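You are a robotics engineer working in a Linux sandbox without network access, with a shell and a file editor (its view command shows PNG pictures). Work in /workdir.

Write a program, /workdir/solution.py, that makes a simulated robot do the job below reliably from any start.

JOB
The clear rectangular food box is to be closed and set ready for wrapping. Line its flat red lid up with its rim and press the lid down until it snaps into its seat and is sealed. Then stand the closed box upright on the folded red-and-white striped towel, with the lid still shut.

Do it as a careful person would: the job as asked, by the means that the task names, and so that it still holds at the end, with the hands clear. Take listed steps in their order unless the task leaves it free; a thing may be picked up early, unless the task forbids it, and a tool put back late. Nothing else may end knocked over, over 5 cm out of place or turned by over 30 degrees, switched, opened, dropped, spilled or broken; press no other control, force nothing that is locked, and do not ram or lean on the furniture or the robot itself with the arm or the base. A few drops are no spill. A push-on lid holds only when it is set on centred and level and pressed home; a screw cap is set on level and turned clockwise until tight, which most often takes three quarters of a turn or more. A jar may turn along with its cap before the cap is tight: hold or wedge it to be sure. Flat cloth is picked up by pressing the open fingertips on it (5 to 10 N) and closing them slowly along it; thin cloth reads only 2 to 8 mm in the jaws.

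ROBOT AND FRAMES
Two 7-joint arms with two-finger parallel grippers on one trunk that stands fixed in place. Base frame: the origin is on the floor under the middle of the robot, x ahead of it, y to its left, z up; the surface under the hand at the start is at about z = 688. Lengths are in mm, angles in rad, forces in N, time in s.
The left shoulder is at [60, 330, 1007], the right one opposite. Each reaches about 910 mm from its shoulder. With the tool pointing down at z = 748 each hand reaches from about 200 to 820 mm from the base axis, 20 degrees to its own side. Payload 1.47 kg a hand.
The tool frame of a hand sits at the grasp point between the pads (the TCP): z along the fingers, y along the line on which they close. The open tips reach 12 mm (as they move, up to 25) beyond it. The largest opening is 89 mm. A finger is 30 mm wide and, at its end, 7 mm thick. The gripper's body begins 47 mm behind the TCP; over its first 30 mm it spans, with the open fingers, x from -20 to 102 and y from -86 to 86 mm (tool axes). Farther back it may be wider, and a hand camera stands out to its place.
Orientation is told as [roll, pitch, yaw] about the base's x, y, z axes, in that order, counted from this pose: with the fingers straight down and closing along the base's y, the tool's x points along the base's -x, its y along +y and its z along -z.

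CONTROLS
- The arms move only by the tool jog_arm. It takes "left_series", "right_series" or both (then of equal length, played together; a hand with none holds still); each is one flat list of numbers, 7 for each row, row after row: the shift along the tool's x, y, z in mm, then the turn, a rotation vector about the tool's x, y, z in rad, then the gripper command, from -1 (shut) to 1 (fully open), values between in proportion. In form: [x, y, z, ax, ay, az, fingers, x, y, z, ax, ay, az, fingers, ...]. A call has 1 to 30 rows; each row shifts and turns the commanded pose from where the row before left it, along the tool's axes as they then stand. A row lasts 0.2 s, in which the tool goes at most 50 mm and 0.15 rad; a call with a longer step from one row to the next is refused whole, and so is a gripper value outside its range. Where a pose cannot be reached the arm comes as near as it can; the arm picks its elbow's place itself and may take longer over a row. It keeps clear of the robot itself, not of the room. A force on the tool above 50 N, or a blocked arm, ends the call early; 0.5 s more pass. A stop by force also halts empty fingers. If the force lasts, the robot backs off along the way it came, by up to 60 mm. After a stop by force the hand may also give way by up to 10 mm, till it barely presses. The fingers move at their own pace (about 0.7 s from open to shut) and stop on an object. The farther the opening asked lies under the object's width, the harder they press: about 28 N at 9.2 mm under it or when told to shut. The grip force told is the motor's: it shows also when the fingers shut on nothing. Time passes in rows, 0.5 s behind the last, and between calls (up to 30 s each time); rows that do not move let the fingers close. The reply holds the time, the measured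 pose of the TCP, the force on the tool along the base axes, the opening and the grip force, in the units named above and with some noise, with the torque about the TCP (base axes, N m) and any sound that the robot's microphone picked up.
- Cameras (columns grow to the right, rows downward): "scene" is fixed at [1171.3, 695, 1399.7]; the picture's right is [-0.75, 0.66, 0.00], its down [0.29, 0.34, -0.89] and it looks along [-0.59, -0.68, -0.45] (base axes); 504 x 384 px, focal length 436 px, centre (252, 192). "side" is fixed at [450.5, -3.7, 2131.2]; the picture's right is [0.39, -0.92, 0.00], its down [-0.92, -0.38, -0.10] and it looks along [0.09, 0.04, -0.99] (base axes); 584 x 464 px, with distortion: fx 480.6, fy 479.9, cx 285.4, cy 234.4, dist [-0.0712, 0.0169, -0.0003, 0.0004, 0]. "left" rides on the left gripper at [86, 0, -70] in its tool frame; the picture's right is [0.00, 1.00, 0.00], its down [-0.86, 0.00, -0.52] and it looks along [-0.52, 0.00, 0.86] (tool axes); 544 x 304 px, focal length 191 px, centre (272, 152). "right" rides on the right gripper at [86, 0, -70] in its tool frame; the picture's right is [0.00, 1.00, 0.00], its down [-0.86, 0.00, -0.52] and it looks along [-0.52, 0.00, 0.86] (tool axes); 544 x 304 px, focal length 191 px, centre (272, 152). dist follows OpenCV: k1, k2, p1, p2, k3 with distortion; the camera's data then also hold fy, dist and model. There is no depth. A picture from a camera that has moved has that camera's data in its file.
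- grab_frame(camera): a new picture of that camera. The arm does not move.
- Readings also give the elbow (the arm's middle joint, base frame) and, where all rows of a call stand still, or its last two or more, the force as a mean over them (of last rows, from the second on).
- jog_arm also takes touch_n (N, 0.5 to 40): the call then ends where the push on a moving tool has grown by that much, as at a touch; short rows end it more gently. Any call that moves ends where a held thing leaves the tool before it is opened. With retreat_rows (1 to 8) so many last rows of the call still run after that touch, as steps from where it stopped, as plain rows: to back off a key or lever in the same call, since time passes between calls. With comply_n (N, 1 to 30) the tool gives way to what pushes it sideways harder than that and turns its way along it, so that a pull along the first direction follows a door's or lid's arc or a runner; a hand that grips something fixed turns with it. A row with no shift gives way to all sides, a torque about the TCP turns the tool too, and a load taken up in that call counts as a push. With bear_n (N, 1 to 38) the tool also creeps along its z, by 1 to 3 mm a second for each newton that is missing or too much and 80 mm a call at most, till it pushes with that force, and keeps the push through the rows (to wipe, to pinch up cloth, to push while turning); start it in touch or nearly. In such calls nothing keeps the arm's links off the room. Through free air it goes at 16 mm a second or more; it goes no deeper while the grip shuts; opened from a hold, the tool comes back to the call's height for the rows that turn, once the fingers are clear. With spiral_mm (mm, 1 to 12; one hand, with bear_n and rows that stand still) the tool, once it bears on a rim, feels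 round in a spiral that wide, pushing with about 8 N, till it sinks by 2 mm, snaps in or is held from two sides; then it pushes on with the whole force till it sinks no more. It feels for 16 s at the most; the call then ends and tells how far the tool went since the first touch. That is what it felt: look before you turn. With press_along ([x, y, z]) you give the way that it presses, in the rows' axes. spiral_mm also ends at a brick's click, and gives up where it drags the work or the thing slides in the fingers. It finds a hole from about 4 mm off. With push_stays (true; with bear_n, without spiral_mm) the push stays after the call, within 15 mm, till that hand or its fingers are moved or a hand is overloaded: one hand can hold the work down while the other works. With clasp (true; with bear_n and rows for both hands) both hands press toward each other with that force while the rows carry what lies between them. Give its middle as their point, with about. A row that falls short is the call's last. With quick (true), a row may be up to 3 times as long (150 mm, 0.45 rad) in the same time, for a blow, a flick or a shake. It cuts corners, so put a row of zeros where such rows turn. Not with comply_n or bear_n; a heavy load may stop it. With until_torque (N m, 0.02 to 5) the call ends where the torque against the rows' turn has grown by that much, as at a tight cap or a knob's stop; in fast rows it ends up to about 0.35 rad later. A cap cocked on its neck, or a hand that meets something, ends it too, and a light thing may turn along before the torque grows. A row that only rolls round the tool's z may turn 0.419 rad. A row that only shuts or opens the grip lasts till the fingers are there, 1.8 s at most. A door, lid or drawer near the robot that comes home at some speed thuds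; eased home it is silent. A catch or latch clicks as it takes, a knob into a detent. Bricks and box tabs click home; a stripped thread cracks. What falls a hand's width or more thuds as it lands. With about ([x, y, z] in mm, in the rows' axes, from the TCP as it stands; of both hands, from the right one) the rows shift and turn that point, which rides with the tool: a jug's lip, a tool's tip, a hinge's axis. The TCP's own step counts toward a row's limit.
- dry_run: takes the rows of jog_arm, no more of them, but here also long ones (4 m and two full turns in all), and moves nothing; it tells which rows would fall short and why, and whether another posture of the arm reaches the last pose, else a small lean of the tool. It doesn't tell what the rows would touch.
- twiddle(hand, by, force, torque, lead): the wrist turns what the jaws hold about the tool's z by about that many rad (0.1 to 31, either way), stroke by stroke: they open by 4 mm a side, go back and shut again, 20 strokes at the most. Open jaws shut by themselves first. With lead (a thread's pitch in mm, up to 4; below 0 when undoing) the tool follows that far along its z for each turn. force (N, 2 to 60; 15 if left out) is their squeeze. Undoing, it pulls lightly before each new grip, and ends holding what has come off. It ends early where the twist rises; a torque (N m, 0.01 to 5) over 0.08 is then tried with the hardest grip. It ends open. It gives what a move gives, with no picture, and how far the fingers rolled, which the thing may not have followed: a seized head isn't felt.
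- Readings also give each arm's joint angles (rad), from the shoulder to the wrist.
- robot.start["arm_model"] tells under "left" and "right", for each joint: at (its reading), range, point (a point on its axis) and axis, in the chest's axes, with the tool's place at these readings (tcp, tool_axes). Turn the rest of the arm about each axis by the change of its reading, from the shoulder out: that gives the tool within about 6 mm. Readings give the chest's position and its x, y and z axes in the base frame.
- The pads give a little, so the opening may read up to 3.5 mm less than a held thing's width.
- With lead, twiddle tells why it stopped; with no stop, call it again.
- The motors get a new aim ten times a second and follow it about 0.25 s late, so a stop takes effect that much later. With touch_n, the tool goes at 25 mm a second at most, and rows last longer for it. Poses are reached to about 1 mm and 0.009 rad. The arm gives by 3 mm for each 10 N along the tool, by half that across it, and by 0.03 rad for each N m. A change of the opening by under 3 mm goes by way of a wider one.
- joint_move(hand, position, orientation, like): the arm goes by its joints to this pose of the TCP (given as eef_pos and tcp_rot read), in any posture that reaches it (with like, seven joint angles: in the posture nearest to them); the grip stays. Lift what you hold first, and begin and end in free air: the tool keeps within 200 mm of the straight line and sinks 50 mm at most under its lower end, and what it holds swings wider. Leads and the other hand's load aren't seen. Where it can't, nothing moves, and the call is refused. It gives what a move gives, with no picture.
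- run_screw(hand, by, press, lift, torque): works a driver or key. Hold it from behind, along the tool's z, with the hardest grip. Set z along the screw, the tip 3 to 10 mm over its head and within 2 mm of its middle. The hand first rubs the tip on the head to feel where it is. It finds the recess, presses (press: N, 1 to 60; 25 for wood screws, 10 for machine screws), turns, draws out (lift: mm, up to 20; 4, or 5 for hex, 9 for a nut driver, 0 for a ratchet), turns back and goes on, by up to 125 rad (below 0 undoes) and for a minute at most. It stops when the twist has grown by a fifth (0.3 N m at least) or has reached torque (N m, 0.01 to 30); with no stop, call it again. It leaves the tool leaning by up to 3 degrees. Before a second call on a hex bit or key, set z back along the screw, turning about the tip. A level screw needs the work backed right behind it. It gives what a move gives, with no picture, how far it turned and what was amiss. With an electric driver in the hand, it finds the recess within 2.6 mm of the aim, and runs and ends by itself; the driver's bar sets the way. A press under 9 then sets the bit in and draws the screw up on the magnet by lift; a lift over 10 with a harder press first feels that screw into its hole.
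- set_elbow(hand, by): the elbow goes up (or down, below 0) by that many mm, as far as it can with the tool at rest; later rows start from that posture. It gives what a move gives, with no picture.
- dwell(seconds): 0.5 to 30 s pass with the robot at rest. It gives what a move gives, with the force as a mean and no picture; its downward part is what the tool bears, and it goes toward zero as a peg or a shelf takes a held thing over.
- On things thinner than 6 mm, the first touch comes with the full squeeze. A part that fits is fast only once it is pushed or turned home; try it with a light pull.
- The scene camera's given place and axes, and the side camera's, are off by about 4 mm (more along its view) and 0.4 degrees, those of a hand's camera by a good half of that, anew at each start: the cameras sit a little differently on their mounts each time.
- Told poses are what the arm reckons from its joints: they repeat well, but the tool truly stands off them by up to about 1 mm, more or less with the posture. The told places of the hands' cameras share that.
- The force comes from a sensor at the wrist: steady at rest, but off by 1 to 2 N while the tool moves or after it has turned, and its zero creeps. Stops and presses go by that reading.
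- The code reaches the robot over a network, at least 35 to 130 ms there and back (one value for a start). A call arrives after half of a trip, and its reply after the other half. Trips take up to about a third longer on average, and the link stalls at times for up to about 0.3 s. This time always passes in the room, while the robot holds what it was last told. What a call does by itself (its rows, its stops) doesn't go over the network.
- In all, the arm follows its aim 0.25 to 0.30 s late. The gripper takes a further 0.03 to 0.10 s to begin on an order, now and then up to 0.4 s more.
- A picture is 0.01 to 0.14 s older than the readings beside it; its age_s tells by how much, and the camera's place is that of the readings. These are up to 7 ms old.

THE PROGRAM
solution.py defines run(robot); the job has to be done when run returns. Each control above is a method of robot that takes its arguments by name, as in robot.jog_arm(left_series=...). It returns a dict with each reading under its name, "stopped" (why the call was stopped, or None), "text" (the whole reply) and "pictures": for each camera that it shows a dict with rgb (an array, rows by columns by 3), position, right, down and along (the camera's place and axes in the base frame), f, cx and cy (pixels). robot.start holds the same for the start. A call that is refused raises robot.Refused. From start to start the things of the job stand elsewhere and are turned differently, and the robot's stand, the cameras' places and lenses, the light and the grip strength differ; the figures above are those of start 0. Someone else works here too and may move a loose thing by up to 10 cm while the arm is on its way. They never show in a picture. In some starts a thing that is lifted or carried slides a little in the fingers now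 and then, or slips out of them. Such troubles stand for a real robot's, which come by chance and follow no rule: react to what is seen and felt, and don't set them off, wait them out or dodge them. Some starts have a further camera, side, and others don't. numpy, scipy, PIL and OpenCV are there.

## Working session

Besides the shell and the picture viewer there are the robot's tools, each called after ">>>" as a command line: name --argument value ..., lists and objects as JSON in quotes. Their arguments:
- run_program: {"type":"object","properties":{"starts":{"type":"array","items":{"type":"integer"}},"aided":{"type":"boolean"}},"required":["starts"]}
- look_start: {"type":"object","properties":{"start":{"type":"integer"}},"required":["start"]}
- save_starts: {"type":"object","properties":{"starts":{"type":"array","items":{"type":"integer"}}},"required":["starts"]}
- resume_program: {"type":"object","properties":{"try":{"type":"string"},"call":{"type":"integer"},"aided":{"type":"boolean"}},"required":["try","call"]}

Start 0 reads:
clock: 0.0
left_eef_pos: [360.0, 155.2, 1251.1]
left_tcp_rot: [0.0, 0.002, 0.0]
left_wrist_force: [0.0, 0.0, 0.0]
left_torque: [0.0, 0.0, 0.0]
left_width: 88.8
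left_gripper_force: 0.0
left_joint angles: [0.85, -0.257, -0.239, 1.454, -0.065, 1.937, -2.546]
left_elbow: [52.9, 357.0, 1303.1]
right_eef_pos: [331.2, -625.3, 1206.3]
right_tcp_rot: [0.0, 0.0, 0.002]
right_wrist_force: [0.0, 0.0, 0.0]
right_torque: [0.0, 0.0, 0.0]
right_width: 88.8
right_gripper_force: 0.1
right_joint angles: [-0.436, -0.166, -0.333, 1.511, -0.056, 1.785, 2.363]
right_elbow: [53.1, -345.9, 1304.1]
chest position: [-0.0, 0.1, 1006.9]
chest axes: [[1.0, 0.0002, 0.0], [-0.0002, 1.0, 0.0], [0.0, 0.0, 1.0]]
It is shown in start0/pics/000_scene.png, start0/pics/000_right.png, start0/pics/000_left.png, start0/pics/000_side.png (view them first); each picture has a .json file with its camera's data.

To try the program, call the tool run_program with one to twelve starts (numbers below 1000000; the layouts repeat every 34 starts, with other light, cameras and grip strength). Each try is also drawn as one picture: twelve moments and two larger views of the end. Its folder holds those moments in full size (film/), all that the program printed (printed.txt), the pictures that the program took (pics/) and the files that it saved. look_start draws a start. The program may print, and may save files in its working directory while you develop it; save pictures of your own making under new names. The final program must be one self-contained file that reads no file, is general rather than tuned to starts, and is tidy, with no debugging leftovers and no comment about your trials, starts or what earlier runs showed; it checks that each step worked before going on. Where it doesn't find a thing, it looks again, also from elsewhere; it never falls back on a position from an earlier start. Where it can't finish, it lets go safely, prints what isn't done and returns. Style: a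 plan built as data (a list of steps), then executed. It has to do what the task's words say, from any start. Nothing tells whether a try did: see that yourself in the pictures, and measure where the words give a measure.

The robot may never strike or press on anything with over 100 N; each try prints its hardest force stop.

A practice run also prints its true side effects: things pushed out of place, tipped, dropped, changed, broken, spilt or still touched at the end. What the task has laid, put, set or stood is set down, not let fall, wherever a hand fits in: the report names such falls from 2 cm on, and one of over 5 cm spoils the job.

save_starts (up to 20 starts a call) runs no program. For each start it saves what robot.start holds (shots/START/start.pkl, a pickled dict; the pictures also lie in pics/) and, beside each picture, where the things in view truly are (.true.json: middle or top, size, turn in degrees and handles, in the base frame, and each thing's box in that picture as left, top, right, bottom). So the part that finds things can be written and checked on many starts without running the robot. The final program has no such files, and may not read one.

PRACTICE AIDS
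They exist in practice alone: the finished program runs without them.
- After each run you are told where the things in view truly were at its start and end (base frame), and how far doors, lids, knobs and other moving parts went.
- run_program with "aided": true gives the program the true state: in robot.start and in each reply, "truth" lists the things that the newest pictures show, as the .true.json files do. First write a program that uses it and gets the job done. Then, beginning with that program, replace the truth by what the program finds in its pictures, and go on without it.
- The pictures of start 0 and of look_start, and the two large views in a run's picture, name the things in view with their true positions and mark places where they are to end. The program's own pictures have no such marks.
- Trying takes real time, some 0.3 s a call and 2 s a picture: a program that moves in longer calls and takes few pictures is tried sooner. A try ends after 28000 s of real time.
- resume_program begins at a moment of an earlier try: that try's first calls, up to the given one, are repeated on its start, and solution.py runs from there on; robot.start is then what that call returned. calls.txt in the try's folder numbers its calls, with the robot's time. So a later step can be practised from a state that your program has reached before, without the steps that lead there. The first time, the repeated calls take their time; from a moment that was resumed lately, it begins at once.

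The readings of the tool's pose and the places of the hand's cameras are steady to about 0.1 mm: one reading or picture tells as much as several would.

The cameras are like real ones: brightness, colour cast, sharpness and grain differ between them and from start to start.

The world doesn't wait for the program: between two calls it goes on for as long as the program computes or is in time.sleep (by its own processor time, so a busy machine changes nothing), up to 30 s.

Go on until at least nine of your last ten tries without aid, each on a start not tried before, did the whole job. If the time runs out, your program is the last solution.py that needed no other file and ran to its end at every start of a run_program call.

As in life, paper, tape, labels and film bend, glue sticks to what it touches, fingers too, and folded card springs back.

```bash
cd /workdir; ls -laR . | head -50; cat start0/pics/*.json; nproc; free -g; python3 -c "import cv2, scipy, numpy; print(cv2.__version__, scipy.__version__, numpy.__version__)"; pip list 2>/dev/null
```

```text
.:
total 16
drwxr-xr-x  4 agent agent 4096 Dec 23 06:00 .
drwxr-xr-x 22 root  root  4096 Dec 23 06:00 ..
drwxr-xr-x  2 agent agent 4096 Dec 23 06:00 pics
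drwxr-xr-x  3 agent agent 4096 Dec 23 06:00 start0

./pics:
total 8
drwxr-xr-x 2 agent agent 4096 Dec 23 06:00 .
drwxr-xr-x 4 agent agent 4096 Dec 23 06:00 ..

./start0:
total 12
drwxr-xr-x 3 agent agent 4096 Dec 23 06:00 .
drwxr-xr-x 4 agent agent 4096 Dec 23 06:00 ..
drwxr-xr-x 2 agent agent 4096 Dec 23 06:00 pics

./start0/pics:
total 1248
drwxr-xr-x 2 agent agent   4096 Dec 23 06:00 .
drwxr-xr-x 3 agent agent   4096 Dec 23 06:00 ..
-rw-r--r-- 1 agent agent    194 Jan  1  1970 000_left.json
-rw-r--r-- 1 agent agent 252093 Jan  1  1970 000_left.png
-rw-r--r-- 1 agent agent    193 Jan  1  1970 000_right.json
-rw-r--r-- 1 agent agent 260584 Jan  1  1970 000_right.png
-rw-r--r-- 1 agent agent    197 Jan  1  1970 000_scene.json
-rw-r--r-- 1 agent agent 335655 Jan  1  1970 000_scene.png
-rw-r--r-- 1 agent agent    274 Jan  1  1970 000_side.json
-rw-r--r-- 1 agent agent 400647 Jan  1  1970 000_side.png
{"position": [274.8, 154.9, 1321.0], "right": [-0.0005, 1.0, -0.0003], "down": [0.8564, 0.0006, 0.5163], "along": [0.5163, 0.0001, -0.8563], "f": 191.1, "cx": 272.0, "cy": 152.0, "age_s": 0.047}{"position": [246.3, -625.9, 1276.4], "right": [-0.0007, 1.0, -0.0005], "down": [0.8557, 0.0009, 0.5173], "along": [0.5173, -0.0, -0.8557], "f": 191.1, "cx": 272.0, "cy": 152.0, "age_s": 0.024}{"position": [1171.3, 695.0, 1399.7], "right": [-0.7547, 0.6561, 0.0], "down": [0.2931, 0.3372, -0.8946], "along": [-0.5869, -0.6752, -0.4468], "f": 436.2, "cx": 252.0, "cy": 192.0, "age_s": 0.031}{"position": [450.5, -3.7, 2131.2], "right": [0.3861, -0.9224, 0.0], "down": [-0.9176, -0.3841, -0.1024], "along": [0.0945, 0.0395, -0.9947], "f": 480.6, "cx": 285.4, "cy": 234.4, "fy": 479.9, "dist": [-0.0712, 0.0169, -0.0003, 0.0004, 0], "model": "radial", "age_s": 0.034}2
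               total        used        free      shared  buff/cache   available
Mem:               3           0           3           0           0           3
Swap:              0           0           0
4.12.0 1.16.1 2.3.5
```

View /workdir/start0/pics/000_scene.png

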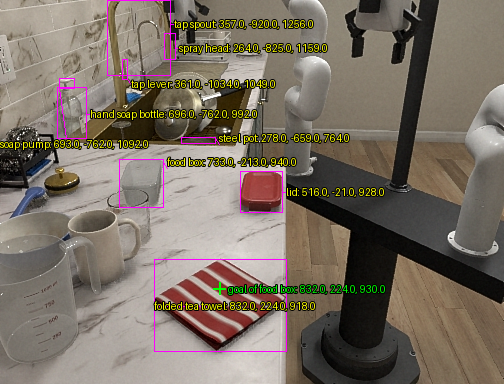

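View /workdir/start0/pics/000_right.png

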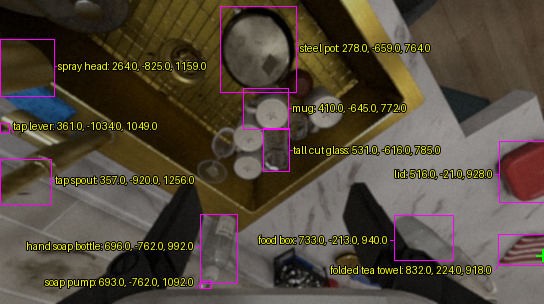

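View /workdir/start0/pics/000_left.png

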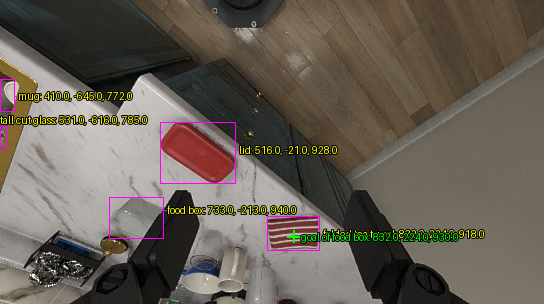

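View /workdir/start0/pics/000_side.png

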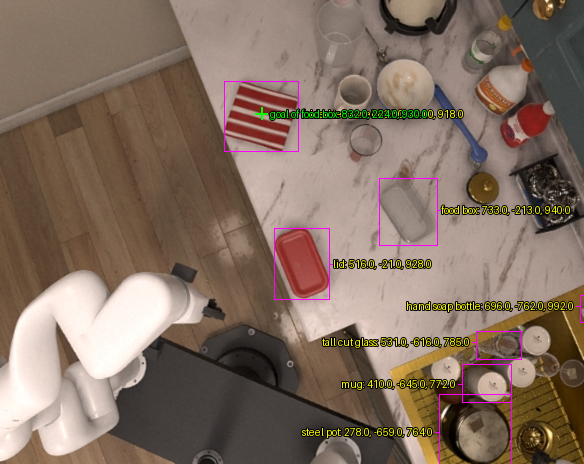

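>>> save_starts --starts '[0,1,2,3,4,5,6,7,8,9,10,11,12,13,14,15,16,17,18,19]'

```text
shots/0: start.pkl, pics/000_scene.true.json, pics/000_right.true.json, pics/000_left.true.json, pics/000_side.true.json
shots/1: start.pkl, pics/000_scene.true.json, pics/000_right.true.json, pics/000_left.true.json, pics/000_side.true.json
shots/2: start.pkl, pics/000_scene.true.json, pics/000_right.true.json, pics/000_left.true.json, pics/000_side.true.json
shots/3: start.pkl, pics/000_scene.true.json, pics/000_right.true.json, pics/000_left.true.json, pics/000_side.true.json
shots/4: start.pkl, pics/000_scene.true.json, pics/000_right.true.json, pics/000_left.true.json, pics/000_side.true.json
shots/5: start.pkl, pics/000_scene.true.json, pics/000_right.true.json, pics/000_left.true.json, pics/000_side.true.json
shots/6: start.pkl, pics/000_scene.true.json, pics/000_right.true.json, pics/000_left.true.json, pics/000_side.true.json
shots/7: start.pkl, pics/000_scene.true.json, pics/000_right.true.json, pics/000_left.true.json, pics/000_side.true.json
shots/8: start.pkl, pics/000_scene.true.json, pics/000_right.true.json, pics/000_left.true.json, pics/000_side.true.json
shots/9: start.pkl, pics/000_scene.true.json, pics/000_right.true.json, pics/000_left.true.json, pics/000_side.true.json
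shots/10: start.pkl, pics/000_scene.true.json, pics/000_right.true.json, pics/000_left.true.json, pics/000_side.true.json
shots/11: start.pkl, pics/000_scene.true.json, pics/000_right.true.json, pics/000_left.true.json, pics/000_side.true.json
shots/12: start.pkl, pics/000_scene.true.json, pics/000_right.true.json, pics/000_left.true.json, pics/000_side.true.json
shots/13: start.pkl, pics/000_scene.true.json, pics/000_right.true.json, pics/000_left.true.json, pics/000_side.true.json
shots/14: start.pkl, pics/000_scene.true.json, pics/000_right.true.json, pics/000_left.true.json, pics/000_side.true.json
shots/15: start.pkl, pics/000_scene.true.json, pics/000_right.true.json, pics/000_left.true.json, pics/000_side.true.json
shots/16: start.pkl, pics/000_scene.true.json, pics/000_right.true.json, pics/000_left.true.json, pics/000_side.true.json
shots/17: start.pkl, pics/000_scene.true.json, pics/000_right.true.json, pics/000_left.true.json, pics/000_side.true.json
shots/18: start.pkl, pics/000_scene.true.json, pics/000_right.true.json, pics/000_left.true.json, pics/000_side.true.json
shots/19: start.pkl, pics/000_scene.true.json, pics/000_right.true.json, pics/000_left.true.json, pics/000_side.true.json
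```

```bash
cd /workdir; ls shots/0 shots/0/pics; cat shots/0/pics/000_scene.true.json; echo; python3 -c "
import pickle
s=pickle.load(open('shots/0/start.pkl','rb'))
for k,v in s.items():
    if k=='pictures':
        for c,p in v.items(): print(c,{a:(b if a!='rgb' else b.shape) for a,b in p.items()})
    else: print(k,':',v)
"
```

```text
shots/0:
pics
start.pkl

shots/0/pics:
000_left.json
000_left.png
000_left.true.json
000_right.json
000_right.png
000_right.true.json
000_scene.json
000_scene.png
000_scene.true.json
000_side.json
000_side.png
000_side.true.json
{"time_s": 0.0, "things": [{"name": "food box", "centre": [733.0, -213.0, 940.0], "size": [162.0, 90.0, 61.0], "yaw": 54.0, "tilt": 0, "foot_top_z": [910.0, 971.0], "box": [119, 159, 163, 207]}, {"name": "folded tea towel", "centre": [832.0, 224.0, 918.0], "size": [158.0, 164.0, 17.0], "yaw": -174.0, "tilt": 0, "foot_top_z": [909.0, 927.0], "box": [154, 259, 286, 351]}, {"name": "spray head", "centre": [264.0, -825.0, 1159.0], "handles": [[264.0, -825.0, 1132.0]], "moves": "slides", "axis": [0.0, 0.0, -1.0], "now": -0.0, "shut_open": [0.0, 70.0], "box": [164, 33, 175, 59]}, {"name": "tap spout", "centre": [357.0, -920.0, 1256.0], "handles": [[264.0, -825.0, 1228.0]], "moves": "turns", "axis": [0.0, 0.0, 1.0], "pivot": [415.0, -979.0, 1050.0], "now": -0.0, "shut_open": [0.0, 75.0], "box": [107, 0, 170, 75]}, {"name": "lid", "centre": [516.0, -21.0, 928.0], "size": [170.0, 98.0, 17.0], "yaw": -135.0, "tilt": 0, "foot_top_z": [920.0, 937.0], "box": [240, 171, 282, 212]}, {"name": "soap pump", "centre": [693.0, -762.0, 1092.0], "handles": [[696.0, -762.0, 1100.0]], "moves": "slides", "axis": [0.0, 0.0, -1.0], "now": -0.0, "shut_open": [0.0, 13.0], "box": [59, 78, 74, 88]}, {"name": "steel pot", "centre": [278.0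, -659.0, 764.0], "size": [181.0, 177.0, 94.0], "yaw": -135.0, "tilt": 180, "foot_top_z": [717.0, 811.0], "box": [181, 137, 215, 143]}, {"name": "mug", "centre": [410.0, -645.0, 772.0], "size": [119.0, 80.0, 110.0], "yaw": -94.0, "tilt": 180, "foot_top_z": [717.0, 827.0], "handles": [[406.0, -697.0, 767.0]]}, {"name": "tap lever", "centre": [361.0, -1034.0, 1049.0], "handles": [[360.0, -1034.0, 1069.0]], "moves": "turns", "axis": [0.71, -0.71, 0.0], "pivot": [362.0, -1033.0, 997.0], "now": 0.0, "shut_open": [0.0, 32.0], "box": [122, 59, 127, 79]}, {"name": "hand soap bottle", "centre": [696.0, -762.0, 992.0], "size": [72.0, 72.0, 160.0], "yaw": -123.0, "tilt": 0, "foot_top_z": [912.0, 1072.0], "box": [57, 87, 86, 138]}, {"name": "tall cut glass", "centre": [531.0, -616.0, 785.0], "size": [77.0, 75.0, 135.0], "yaw": -123.0, "tilt": 180, "foot_top_z": [717.0, 852.0]}]}
stopped : None
text : clock: 0.0
left_eef_pos: [360.0, 155.2, 1251.1]
left_tcp_rot: [0.0, 0.002, 0.0]
left_wrist_force: [0.0, 0.0, 0.0]
left_torque: [0.0, 0.0, 0.0]
left_width: 88.8
left_gripper_force: 0.0
left_joint angles: [0.85, -0.257, -0.239, 1.454, -0.065, 1.937, -2.546]
left_elbow: [52.9, 357.0, 1303.1]
right_eef_pos: [331.2, -625.3, 1206.3]
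right_tcp_rot: [0.0, 0.0, 0.002]
right_wrist_force: [0.0, 0.0, 0.0]
right_torque: [0.0, 0.0, 0.0]
right_width: 88.8
right_gripper_force: 0.1
right_joint angles: [-0.436, -0.166, -0.333, 1.511, -0.056, 1.785, 2.363]
right_elbow: [53.1, -345.9, 1304.1]
chest position: [-0.0, 0.1, 1006.9]
chest axes: [[1.0, 0.0002, 0.0], [-0.0002, 1.0, 0.0], [0.0, 0.0, 1.0]]
clock : 0.0
left_eef_pos : [360.0, 155.2, 1251.1]
left_tcp_rot : [0.0, 0.002, 0.0]
left_wrist_force : [0.0, 0.0, 0.0]
left_torque : [0.0, 0.0, 0.0]
left_width : 88.8
left_gripper_force : 0.0
left_joint angles : [0.85, -0.257, -0.239, 1.454, -0.065, 1.937, -2.546]
left_elbow : [52.9, 357.0, 1303.1]
right_eef_pos : [331.2, -625.3, 1206.3]
right_tcp_rot : [0.0, 0.0, 0.002]
right_wrist_force : [0.0, 0.0, 0.0]
right_torque : [0.0, 0.0, 0.0]
right_width : 88.8
right_gripper_force : 0.1
right_joint angles : [-0.436, -0.166, -0.333, 1.511, -0.056, 1.785, 2.363]
right_elbow : [53.1, -345.9, 1304.1]
chest position : [-0.0, 0.1, 1006.9]
chest axes : [[1.0, 0.0002, 0.0], [-0.0002, 1.0, 0.0], [0.0, 0.0, 1.0]]
scene {'position': array([1171.3,  695. , 1399.7]), 'right': array([-0.7547,  0.6561,  0.    ]), 'down': array([ 0.2931,  0.3372, -0.8946]), 'along': array([-0.5869, -0.6752, -0.4468]), 'f': 436.2, 'cx': 252.0, 'cy': 192.0, 'age_s': 0.031, 'rgb': (384, 504, 3)}
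right {'position': array([ 246.3, -625.9, 1276.4]), 'right': array([-7.e-04,  1.e+00, -5.e-04]), 'down': array([0.8557, 0.0009, 0.5173]), 'along': array([ 0.5173, -0.    , -0.8557]), 'f': 191.1, 'cx': 272.0, 'cy': 152.0, 'age_s': 0.024, 'rgb': (304, 544, 3)}
left {'position': array([ 274.8,  154.9, 1321. ]), 'right': array([-5.e-04,  1.e+00, -3.e-04]), 'down': array([8.564e-01, 6.000e-04, 5.163e-01]), 'along': array([ 5.163e-01,  1.000e-04, -8.563e-01]), 'f': 191.1, 'cx': 272.0, 'cy': 152.0, 'age_s': 0.047, 'rgb': (304, 544, 3)}
side {'position': array([ 450.5,   -3.7, 2131.2]), 'right': array([ 0.3861, -0.9224,  0.    ]), 'down': array([-0.9176, -0.3841, -0.1024]), 'along': array([ 0.0945,  0.0395, -0.9947]), 'f': 480.6, 'cx': 285.4, 'cy': 234.4, 'fy': 479.9, 'dist': array([-0.0712,  0.0169, -0.0003,  0.0004,  0.    ]), 'model': 'radial', 'age_s': 0.034, 'rgb': (464, 584, 3)}
arm_model : {'left': {'at': [0.84998, -0.25726, -0.23963, 1.45456, -0.06423, 1.93732, -2.54626], 'range': [[-3.05433, 3.05433], [-2.02458, 2.05949], [-3.05433, 3.05433], [-0.05236, 3.15905], [-3.05433, 3.05433], [-1.65806, 3.10669], [-3.05433, 3.05433]], 'point': [[60.0, 330.0, 0.0], [60.0, 330.0, 0.0], [10.8, 386.0, 283.4], [52.7, 357.2, 296.3], [297.5, 197.6, 491.0], [297.5, 197.6, 491.0], [360.4, 155.0, 394.0]], 'axis': [[0.0, 0.0, -1.0], [0.7513, 0.66, 0.0], [0.1679, -0.1912, -0.9671], [0.5783, 0.8136, -0.0604], [-0.7735, 0.5233, -0.3576], [0.5604, 0.8282, -0.0005], [0.001, -0.0001, 1.0]], 'slides': [False, False, False, False, False, False, False], 'tcp': [360.2, 155.0, 244.2], 'tool_axes': [[-1.0, -0.0003, 0.001], [-0.0003, 1.0, 0.0001], [-0.001, 0.0001, -1.0]]}, 'right': {'at': [-0.43651, -0.16598, -0.33318, 1.51198, -0.0555, 1.786, 2.36352], 'range': [[-3.05433, 3.05433], [-2.02458, 2.05949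], [-3.05433, 3.05433], [-0.05236, 3.15905], [-3.05433, 3.05433], [-1.65806, 3.10669], [-3.05433, 3.05433]], 'point': [[60.0, -330.0, 0.0], [60.0, -330.0, 0.0], [16.1, -309.5, 289.0], [53.2, -345.8, 297.2], [276.9, -571.9, 446.0], [276.9, -571.9, 446.0], [331.1, -625.2, 349.1]], 'axis': [[0.0, 0.0, 1.0], [0.4228, 0.9062, 0.0], [-0.1498, 0.0699, 0.9863], [0.6918, 0.7201, 0.054], [0.6964, -0.6851, 0.2139], [0.7013, 0.7128, -0.0002], [0.0001, -0.0005, -1.0]], 'slides': [False, False, False, False, False, False, False], 'tcp': [331.1, -625.3, 199.3], 'tool_axes': [[-1.0, -0.0008, -0.0001], [-0.0008, 1.0, -0.0005], [0.0001, -0.0005, -1.0]]}}
```

```bash
cd /workdir; mkdir -p dev; cat > dev/summ.py <<'E'
import pickle, json, glob, os, sys
import numpy as np
for i in sorted(int(x) for x in os.listdir('shots')):
    s=pickle.load(open(f'shots/{i}/start.pkl','rb'))
    th={}
    vis={}
    for f in glob.glob(f'shots/{i}/pics/*.true.json'):
        for t in json.load(open(f))['things']:
            th[t['name']]=t
            if 'box' in t: vis.setdefault(t['name'],[]).append(f.split('_')[-1].split('.')[0])
    print(i,list(s['pictures']), 'L',s['left_eef_pos'],s['left_tcp_rot'],'R',s['right_eef_pos'],s['right_tcp_rot'],'chest',s['chest position'])
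    print('    scene',s['pictures']['scene']['position'], s['pictures']['scene']['f'], s['pictures']['scene']['rgb'].shape, 'hand f',s['pictures']['left']['f'],s['pictures']['left']['rgb'].shape, s['text'][:0])
    for n in ['food box','lid','folded tea towel']:
        t=th.get(n)
        if t: print('    ',n,t['centre'],t['size'],t['yaw'],t['tilt'],t['foot_top_z'],vis.get(n))
E
python3 dev/summ.py
```

```text
0 ['scene', 'right', 'left', 'side'] L [360.0, 155.2, 1251.1] [0.0, 0.002, 0.0] R [331.2, -625.3, 1206.3] [0.0, 0.0, 0.002] chest [-0.0, 0.1, 1006.9]
    scene [1171.3  695.  1399.7] 436.2 (384, 504, 3) hand f 191.1 (304, 544, 3) 
     food box [733.0, -213.0, 940.0] [162.0, 90.0, 61.0] 54.0 0 [910.0, 971.0] ['side', 'scene', 'right', 'left']
     lid [516.0, -21.0, 928.0] [170.0, 98.0, 17.0] -135.0 0 [920.0, 937.0] ['side', 'scene', 'right', 'left']
     folded tea towel [832.0, 224.0, 918.0] [158.0, 164.0, 17.0] -174.0 0 [909.0, 927.0] ['side', 'scene', 'right', 'left']
1 ['scene', 'right', 'left', 'side'] L [313.2, 66.8, 1250.7] [0.0, 0.0, 0.0] R [337.8, -198.8, 1151.7] [0.0, 0.001, 0.002] chest [0.1, -0.2, 1006.9]
    scene [1114.2  638.3 1213.5] 506.0 (384, 504, 3) hand f 191.1 (304, 544, 3) 
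     food box [739.0, -186.0, 940.0] [162.0, 90.0, 61.0] -30.0 0 [910.0, 971.0] ['side', 'scene', 'right', 'left']
     lid [516.0, -21.0, 928.0] [170.0, 98.0, 17.0] -135.0 0 [920.0, 937.0] ['side', 'scene', 'right', 'left']
     folded tea towel [755.0, 133.0, 918.0] [158.0, 164.0, 17.0] 100.0 0 [909.0, 927.0] ['side', 'scene', 'right', 'left']
2 ['scene', 'right', 'left', 'side'] L [383.6, 78.1, 1165.0] [0.0, 0.0, 0.0] R [336.4, -201.4, 1148.4] [-0.002, 0.002, 0.002] chest [-0.1, 0.1, 1007.0]
    scene [ 765.5  777.1 1431.2] 402.7 (384, 504, 3) hand f 191.1 (304, 544, 3) 
     food box [726.0, -274.0, 940.0] [162.0, 90.0, 61.0] 162.0 0 [910.0, 971.0] ['side', 'scene', 'right', 'left']
     lid [516.0, -21.0, 928.0] [170.0, 98.0, 17.0] -135.0 0 [920.0, 937.0] ['side', 'scene', 'right', 'left']
     folded tea towel [827.0, 197.0, 918.0] [158.0, 164.0, 17.0] -136.0 0 [909.0, 927.0] ['side', 'scene', 'right', 'left']
3 ['scene', 'right', 'left', 'side'] L [269.8, 283.7, 1230.5] [-0.002, -0.001, -0.002] R [326.6, -329.1, 1230.1] [-0.002, -0.001, 0.003] chest [-0.2, 0.1, 1007.2]
    scene [ 110.5 1087.7 1266.1] 467.2 (384, 504, 3) hand f 191.1 (304, 544, 3) 
     food box [610.0, 409.0, 940.0] [162.0, 90.0, 61.0] 49.0 0 [910.0, 971.0] ['side', 'scene', 'right', 'left']
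     lid [330.0, 350.0, 928.0] [170.0, 98.0, 17.0] -90.0 0 [920.0, 937.0] ['side', 'scene', 'left']
     folded tea towel [384.0, 552.0, 918.0] [158.0, 164.0, 17.0] 67.0 0 [909.0, 927.0] ['side', 'scene', 'left']
4 ['scene', 'right', 'left', 'side'] L [396.2, 527.9, 1177.9] [0.0, 0.0, 0.0] R [327.1, -329.7, 1178.0] [0.0, 0.0, 0.0] chest [-0.0, -0.0, 1006.9]
    scene [-658.4 1016.7 1362.8] 527.5 (384, 504, 3) hand f 191.1 (304, 544, 3) 
     food box [548.0, 251.0, 940.0] [162.0, 90.0, 61.0] 28.0 0 [910.0, 971.0] ['side', 'scene', 'right', 'left']
     lid [330.0, 300.0, 928.0] [170.0, 98.0, 17.0] -90.0 0 [920.0, 937.0] ['side', 'scene', 'left']
     folded tea towel [365.0, 595.0, 918.0] [158.0, 164.0, 17.0] 153.0 0 [909.0, 927.0] ['side', 'scene', 'left']
5 ['scene', 'right', 'left', 'side'] L [373.8, 116.0, 1210.5] [0.0, 0.0, 0.0] R [308.6, -644.3, 1214.0] [0.0, 0.0, 0.0] chest [0.0, -0.2, 1007.0]
    scene [1361.4   59.7 1415.5] 490.6 (384, 504, 3) hand f 191.1 (304, 544, 3) 
     food box [770.0, -245.0, 940.0] [162.0, 90.0, 61.0] 14.0 0 [910.0, 971.0] ['side', 'scene', 'right', 'left']
     lid [516.0, -21.0, 928.0] [170.0, 98.0, 17.0] -135.0 0 [920.0, 937.0] ['side', 'scene', 'right', 'left']
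     folded tea towel [713.0, 89.0, 918.0] [158.0, 164.0, 17.0] 52.0 0 [909.0, 927.0] ['side', 'scene', 'right', 'left']
6 ['scene', 'right', 'left', 'side'] L [385.7, 68.7, 1174.7] [0.0, 0.0, 0.0] R [327.8, -214.5, 1157.8] [0.0, 0.0, 0.0] chest [0.1, -0.0, 1006.8]
    scene [1303.1  529.9 1252.3] 527.5 (384, 504, 3) hand f 191.1 (304, 544, 3) 
     food box [812.0, -278.0, 940.0] [162.0, 90.0, 61.0] 50.0 0 [910.0, 971.0] ['side', 'scene', 'right', 'left']
     lid [516.0, -21.0, 928.0] [170.0, 98.0, 17.0] -135.0 0 [920.0, 937.0] ['side', 'scene', 'right', 'left']
     folded tea towel [763.0, 180.0, 918.0] [158.0, 164.0, 17.0] -58.0 0 [909.0, 927.0] ['side', 'scene', 'right', 'left']
7 ['scene', 'right', 'left', 'side'] L [373.6, 115.4, 1150.4] [0.0, -0.002, -0.002] R [346.0, -182.9, 1155.3] [0.0, 0.0, 0.0] chest [-0.1, 0.1, 1007.0]
    scene [ 988.   710.3 1426.4] 421.1 (384, 504, 3) hand f 191.1 (304, 544, 3) 
     food box [767.0, -276.0, 940.0] [162.0, 90.0, 61.0] -55.0 0 [910.0, 971.0] ['side', 'scene', 'right', 'left']
     lid [516.0, -21.0, 928.0] [170.0, 98.0, 17.0] -135.0 0 [920.0, 937.0] ['side', 'scene', 'right', 'left']
     folded tea towel [794.0, 168.0, 918.0] [158.0, 164.0, 17.0] -19.0 0 [909.0, 927.0] ['side', 'scene', 'right', 'left']
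8 ['scene', 'right', 'left', 'side'] L [375.4, 110.3, 1162.9] [0.0, 0.0, 0.0] R [340.5, -193.2, 1245.2] [0.0, 0.0, 0.002] chest [-0.0, -0.1, 1007.1]
    scene [ 117.  -657.9 1324.1] 483.8 (384, 504, 3) hand f 191.1 (304, 544, 3) 
     food box [711.0, -297.0, 940.0] [162.0, 90.0, 61.0] -113.0 0 [910.0, 971.0] ['side', 'scene', 'right', 'left']
     lid [552.0, -56.0, 928.0] [170.0, 98.0, 17.0] -135.0 0 [920.0, 937.0] ['side', 'scene', 'right', 'left']
     folded tea towel [757.0, 125.0, 918.0] [158.0, 164.0, 17.0] 105.0 0 [909.0, 927.0] ['side', 'scene', 'right', 'left']
9 ['scene', 'right', 'left', 'side'] L [314.7, 59.7, 1244.7] [0.0, 0.0, 0.0] R [302.0, -649.8, 1176.7] [-0.002, 0.0, 0.0] chest [0.1, 0.0, 1006.9]
    scene [1039.   563.1 1391.4] 440.3 (384, 504, 3) hand f 191.1 (304, 544, 3) 
     food box [718.0, -268.0, 940.0] [162.0, 90.0, 61.0] 21.0 0 [910.0, 971.0] ['side', 'scene', 'right', 'left']
     lid [516.0, -21.0, 928.0] [170.0, 98.0, 17.0] -135.0 0 [920.0, 937.0] ['side', 'scene', 'right', 'left']
     folded tea towel [725.0, 91.0, 918.0] [158.0, 164.0, 17.0] -69.0 0 [909.0, 927.0] ['side', 'scene', 'right', 'left']
10 ['scene', 'right', 'left', 'side'] L [375.6, 112.0, 1215.1] [0.0, 0.0, 0.0] R [331.2, -208.8, 1198.5] [0.0, 0.0, 0.0] chest [0.1, -0.1, 1007.0]
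    scene [ 854.3  817.2 1266.6] 463.9 (384, 504, 3) hand f 191.1 (304, 544, 3) 
     food box [709.0, -256.0, 940.0] [162.0, 90.0, 61.0] -17.0 0 [910.0, 971.0] ['side', 'scene', 'right', 'left']
     lid [481.0, -56.0, 928.0] [170.0, 98.0, 17.0] -135.0 0 [920.0, 937.0] ['side', 'scene', 'right', 'left']
     folded tea towel [777.0, 213.0, 918.0] [158.0, 164.0, 17.0] -47.0 0 [909.0, 927.0] ['side', 'scene', 'right', 'left']
11 ['scene', 'right', 'left', 'side'] L [366.4, 525.7, 1150.7] [0.0, 0.0, -0.002] R [327.0, -329.8, 1150.9] [-0.002, 0.0, 0.002] chest [-0.2, 0.1, 1007.1]
    scene [ 843.3 1044.1 1509.4] 527.5 (384, 504, 3) hand f 191.1 (304, 544, 3) 
     food box [607.0, 325.0, 940.0] [162.0, 90.0, 61.0] 145.0 0 [910.0, 971.0] ['side', 'scene', 'right', 'left']
     lid [330.0, 300.0, 928.0] [170.0, 98.0, 17.0] -90.0 0 [920.0, 937.0] ['side', 'scene', 'left']
     folded tea towel [378.0, 633.0, 918.0] [158.0, 164.0, 17.0] 109.0 0 [909.0, 927.0] ['side', 'scene', 'left']
12 ['scene', 'right', 'left', 'side'] L [377.4, 104.7, 1221.7] [-0.002, -0.002, 0.0] R [253.6, -551.2, 1248.3] [0.002, -0.004, 0.0] chest [-0.1, -0.1, 1006.9]
    scene [1170.7  694.2 1381.4] 405.3 (384, 504, 3) hand f 191.1 (304, 544, 3) 
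     food box [773.0, -230.0, 940.0] [162.0, 90.0, 61.0] -40.0 0 [910.0, 971.0] ['side', 'scene', 'right', 'left']
     lid [552.0, -57.0, 928.0] [170.0, 98.0, 17.0] -135.0 0 [920.0, 937.0] ['side', 'scene', 'right', 'left']
     folded tea towel [905.0, 208.0, 918.0] [158.0, 164.0, 17.0] 55.0 0 [909.0, 927.0] ['side', 'scene', 'right', 'left']
13 ['scene', 'right', 'left', 'side'] L [315.3, 56.3, 1255.1] [0.0, 0.0, 0.0] R [304.2, -647.6, 1198.2] [0.0, 0.0, 0.0] chest [-0.1, 0.0, 1007.1]
    scene [1109.9  527.5 1286.4] 496.5 (384, 504, 3) hand f 191.1 (304, 544, 3) 
     food box [624.0, -224.0, 940.0] [162.0, 90.0, 61.0] 0.0 0 [910.0, 971.0] ['side', 'scene', 'right', 'left']
     lid [481.0, -56.0, 928.0] [170.0, 98.0, 17.0] -135.0 0 [920.0, 937.0] ['side', 'scene', 'right', 'left']
     folded tea towel [663.0, 104.0, 918.0] [158.0, 164.0, 17.0] 114.0 0 [909.0, 927.0] ['side', 'scene', 'right', 'left']
14 ['scene', 'right', 'left', 'side'] L [369.1, 130.3, 1212.8] [0.0, 0.0, 0.0] R [334.1, -621.8, 1200.5] [0.002, 0.0, 0.0] chest [-0.1, 0.2, 1006.9]
    scene [1432.6  298.  1430.1] 525.7 (384, 504, 3) hand f 191.1 (304, 544, 3) 
     food box [768.0, -191.0, 940.0] [162.0, 90.0, 61.0] -69.0 0 [910.0, 971.0] ['side', 'scene', 'right', 'left']
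     lid [516.0, -21.0, 928.0] [170.0, 98.0, 17.0] -135.0 0 [920.0, 937.0] ['side', 'scene', 'right', 'left']
     folded tea towel [810.0, 212.0, 918.0] [158.0, 164.0, 17.0] -13.0 0 [909.0, 927.0] ['side', 'scene', 'right', 'left']
15 ['scene', 'right', 'left', 'side'] L [367.8, 134.2, 1179.6] [0.002, 0.002, 0.0] R [358.3, -157.5, 1156.5] [0.0, 0.0, 0.0] chest [-0.1, 0.1, 1007.0]
    scene [1258.6  562.4 1277.3] 500.2 (384, 504, 3) hand f 191.1 (304, 544, 3) 
     food box [750.0, -175.0, 940.0] [162.0, 90.0, 61.0] -134.0 0 [910.0, 971.0] ['side', 'scene', 'right', 'left']
     lid [516.0, -21.0, 928.0] [170.0, 98.0, 17.0] -135.0 0 [920.0, 937.0] ['side', 'scene', 'right', 'left']
     folded tea towel [786.0, 196.0, 918.0] [158.0, 164.0, 17.0] -105.0 0 [909.0, 927.0] ['side', 'scene', 'right', 'left']
16 ['scene', 'right', 'left', 'side'] L [376.8, 106.4, 1179.3] [0.0, 0.0, 0.0] R [303.8, -647.3, 1169.0] [0.0, 0.002, 0.002] chest [-0.1, -0.0, 1006.9]
    scene [1460.3  188.7 1403.6] 469.8 (384, 504, 3) hand f 191.1 (304, 544, 3) 
     food box [750.0, -313.0, 940.0] [162.0, 90.0, 61.0] 77.0 0 [910.0, 971.0] ['side', 'scene', 'right', 'left']
     lid [516.0, -21.0, 928.0] [170.0, 98.0, 17.0] -135.0 0 [920.0, 937.0] ['side', 'scene', 'right', 'left']
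     folded tea towel [771.0, 176.0, 918.0] [158.0, 164.0, 17.0] 174.0 0 [909.0, 927.0] ['side', 'scene', 'right', 'left']
17 ['scene', 'right', 'left', 'side'] L [375.7, 108.8, 1215.3] [0.0, 0.002, -0.002] R [315.0, -638.6, 1199.0] [0.0, 0.0, 0.0] chest [-0.1, -0.0, 1007.0]
    scene [1374.2  399.5 1272.4] 501.7 (384, 504, 3) hand f 191.1 (304, 544, 3) 
     food box [786.0, -269.0, 940.0] [162.0, 90.0, 61.0] -174.0 0 [910.0, 971.0] ['side', 'scene', 'right', 'left']
     lid [516.0, -21.0, 928.0] [170.0, 98.0, 17.0] -135.0 0 [920.0, 937.0] ['side', 'scene', 'right', 'left']
     folded tea towel [760.0, 186.0, 918.0] [158.0, 164.0, 17.0] 53.0 0 [909.0, 927.0] ['side', 'scene', 'right', 'left']
18 ['scene', 'right', 'left', 'side'] L [367.8, 133.5, 1168.5] [0.0, 0.0, 0.0] R [346.5, -181.2, 1178.7] [0.0, 0.002, 0.002] chest [-0.1, 0.1, 1006.8]
    scene [1336.3  522.4 1453.6] 463.5 (384, 504, 3) hand f 191.1 (304, 544, 3) 
     food box [881.0, -277.0, 940.0] [162.0, 90.0, 61.0] -120.0 0 [910.0, 971.0] ['side', 'scene', 'right', 'left']
     lid [552.0, -56.0, 928.0] [170.0, 98.0, 17.0] -135.0 0 [920.0, 937.0] ['side', 'scene', 'right', 'left']
     folded tea towel [843.0, 217.0, 918.0] [158.0, 164.0, 17.0] 105.0 0 [909.0, 927.0] ['side', 'scene', 'right', 'left']
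19 ['scene', 'right', 'left', 'side'] L [370.8, 126.6, 1166.3] [0.002, 0.002, 0.0] R [326.9, -628.5, 1221.5] [0.0, 0.0, 0.0] chest [-0.2, -0.1, 1007.0]
    scene [1280.6  446.2 1263.2] 514.1 (384, 504, 3) hand f 191.1 (304, 544, 3) 
     food box [773.0, -210.0, 940.0] [162.0, 90.0, 61.0] 151.0 0 [910.0, 971.0] ['side', 'scene', 'right', 'left']
     lid [552.0, 14.0, 928.0] [170.0, 98.0, 17.0] -135.0 0 [920.0, 937.0] ['side', 'scene', 'right', 'left']
     folded tea towel [733.0, 145.0, 918.0] [158.0, 164.0, 17.0] 158.0 0 [909.0, 927.0] ['side', 'scene', 'right', 'left']
```

```bash
cd /workdir; cat > dev/mont.py <<'E'
import pickle, sys, cv2, numpy as np
def mont(ims, cols, path, scale=1):
    h=max(i.shape[0] for i in ims); w=max(i.shape[1] for i in ims)
    rows=(len(ims)+cols-1)//cols
    M=np.zeros((rows*h,cols*w,3),np.uint8)
    for k,i in enumerate(ims):
        M[k//cols*h:k//cols*h+i.shape[0],k%cols*w:k%cols*w+i.shape[1]]=i
    if scale!=1: M=cv2.resize(M,None,fx=scale,fy=scale,interpolation=cv2.INTER_CUBIC if scale>1 else cv2.INTER_AREA)
    cv2.imwrite(path,M[:,:,::-1])
if __name__=='__main__':
    cam=sys.argv[1]; ids=[int(x) for x in sys.argv[3:]]
    ims=[]
    for i in ids:
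        s=pickle.load(open(f'shots/{i}/start.pkl','rb'))
        im=s['pictures'][cam]['rgb'].copy()
        cv2.putText(im,str(i),(5,20),0,0.7,(0,255,0),2)
        ims.append(im)
    mont(ims,3,sys.argv[2])
E
python3 dev/mont.py side dev/m_side.png 1 2 3 4 8 11 12 13 18; python3 dev/mont.py scene dev/m_scene.png 1 2 3 4 8 11 12 13 18
```

```text
(no output)
```

View /workdir/dev/m_side.png

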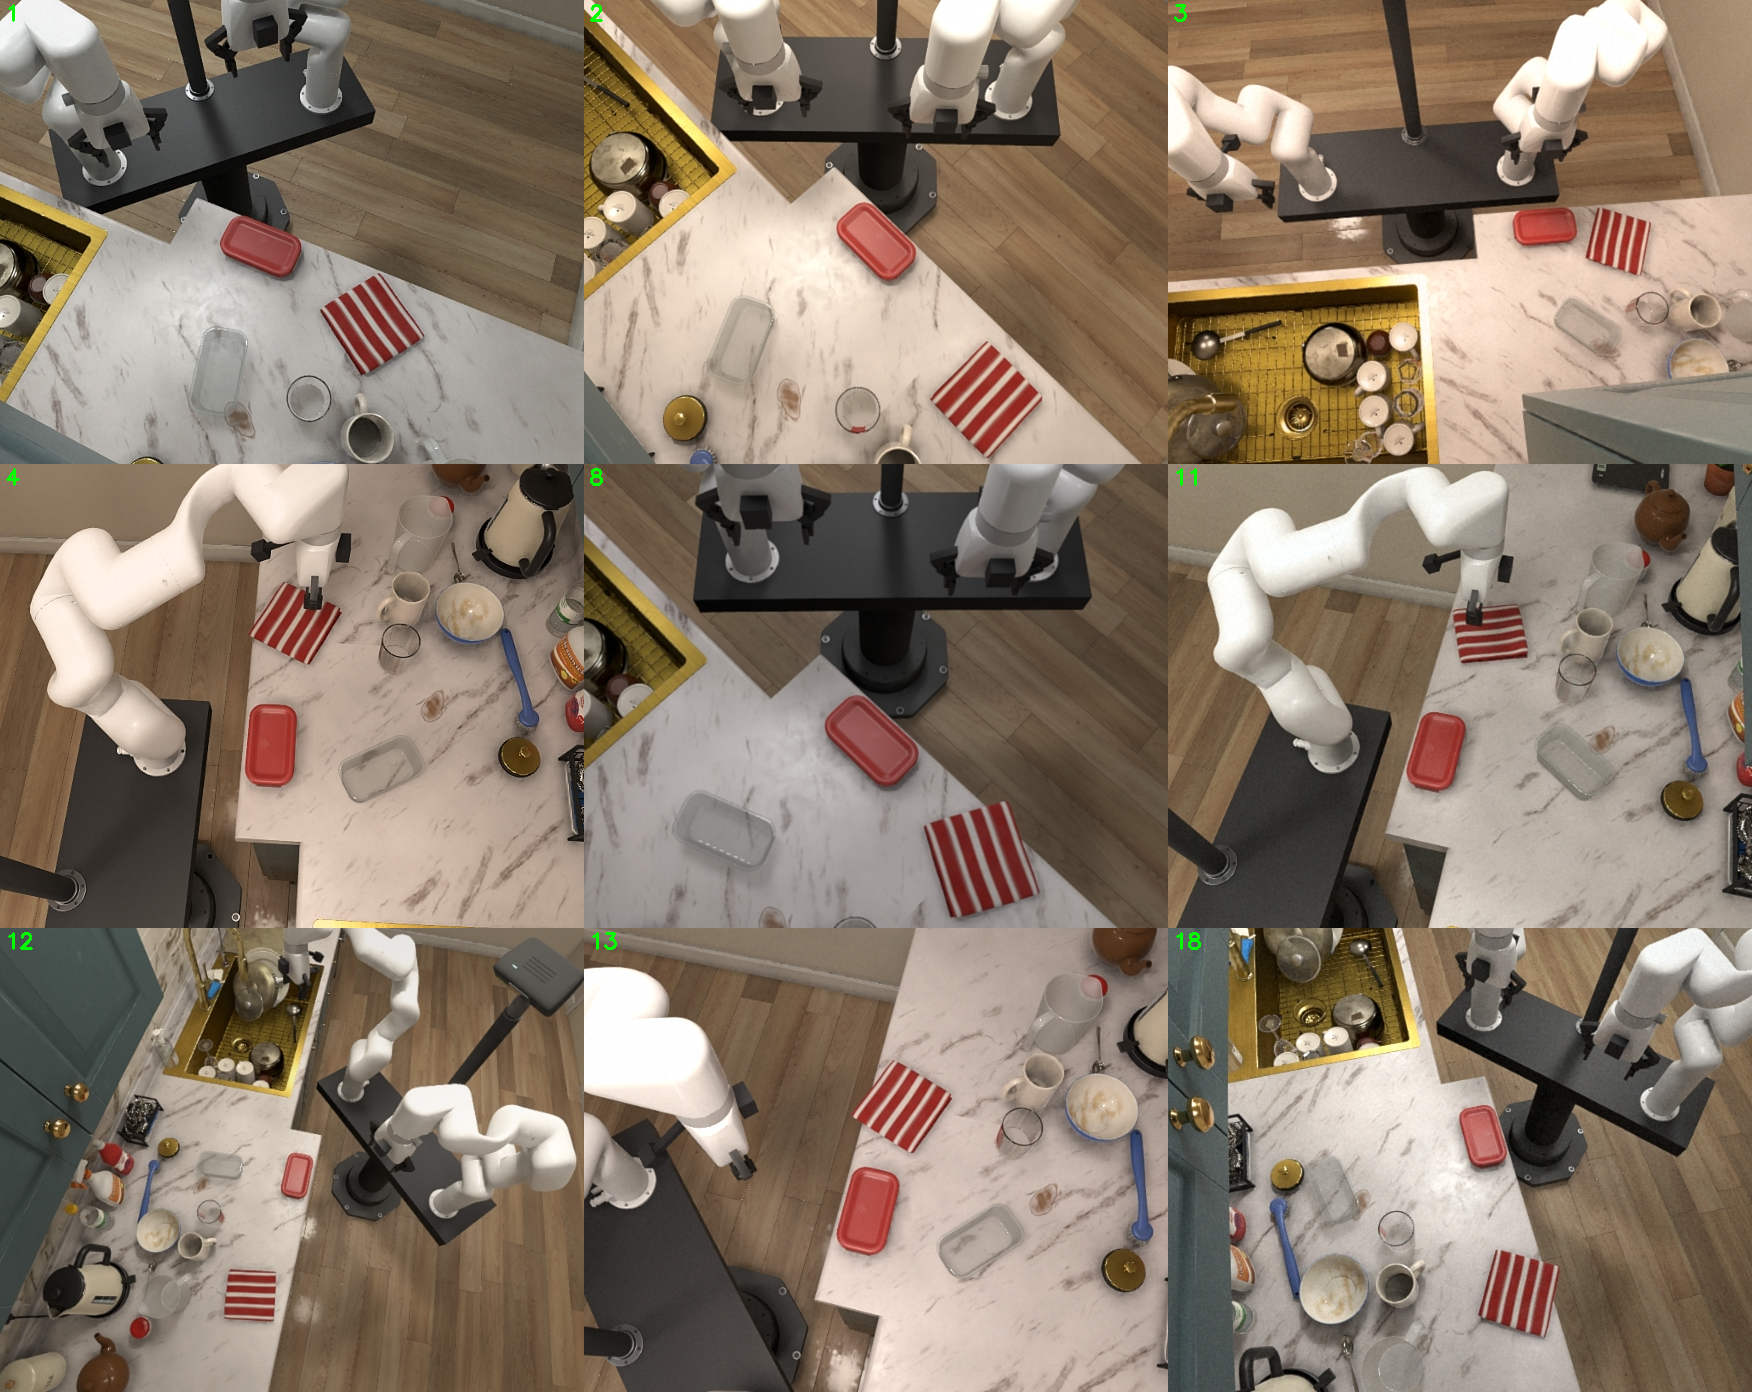

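View /workdir/dev/m_scene.png

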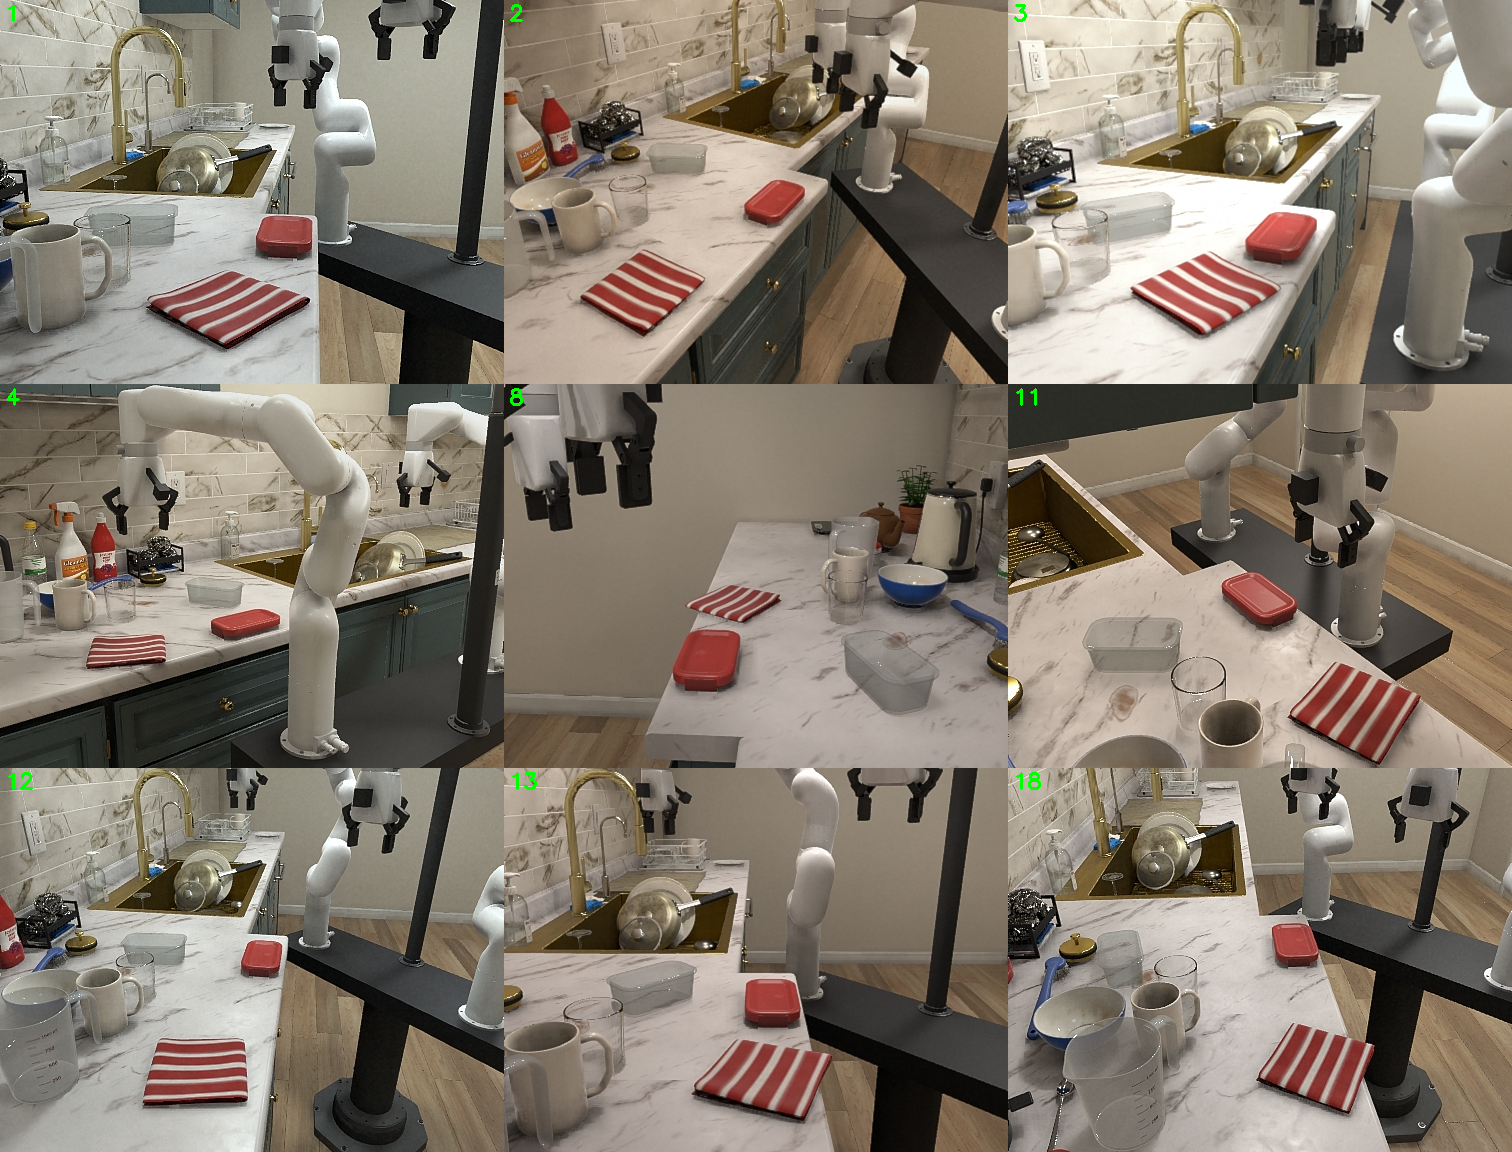

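```bash
cd /workdir; cat > dev/crop.py <<'E'
import pickle, sys, cv2, json, numpy as np
sys.path.insert(0,'dev')
from mont import mont
name=sys.argv[1]; cam=sys.argv[2]; ims=[]
for i in [int(x) for x in sys.argv[4:]]:
    s=pickle.load(open(f'shots/{i}/start.pkl','rb'))
    t=[t for t in json.load(open(f'shots/{i}/pics/000_{cam}.true.json'))['things'] if t['name']==name][0]
    l,tp,r,b=t['box']; cx=(l+r)//2; cy=(tp+b)//2
    im=cv2.copyMakeBorder(s['pictures'][cam]['rgb'],100,100,100,100,0)
    ims.append(cv2.resize(im[cy+100-45:cy+145,cx+100-60:cx+160],None,fx=4,fy=4,interpolation=cv2.INTER_CUBIC))
mont(ims,3,sys.argv[3])
E
python3 dev/crop.py lid scene dev/c1.png 1 3 4 8 11 13;python3 dev/crop.py "food box" scene dev/c2.png 1 3 4 8 11 13
```

```text
(no output)
```

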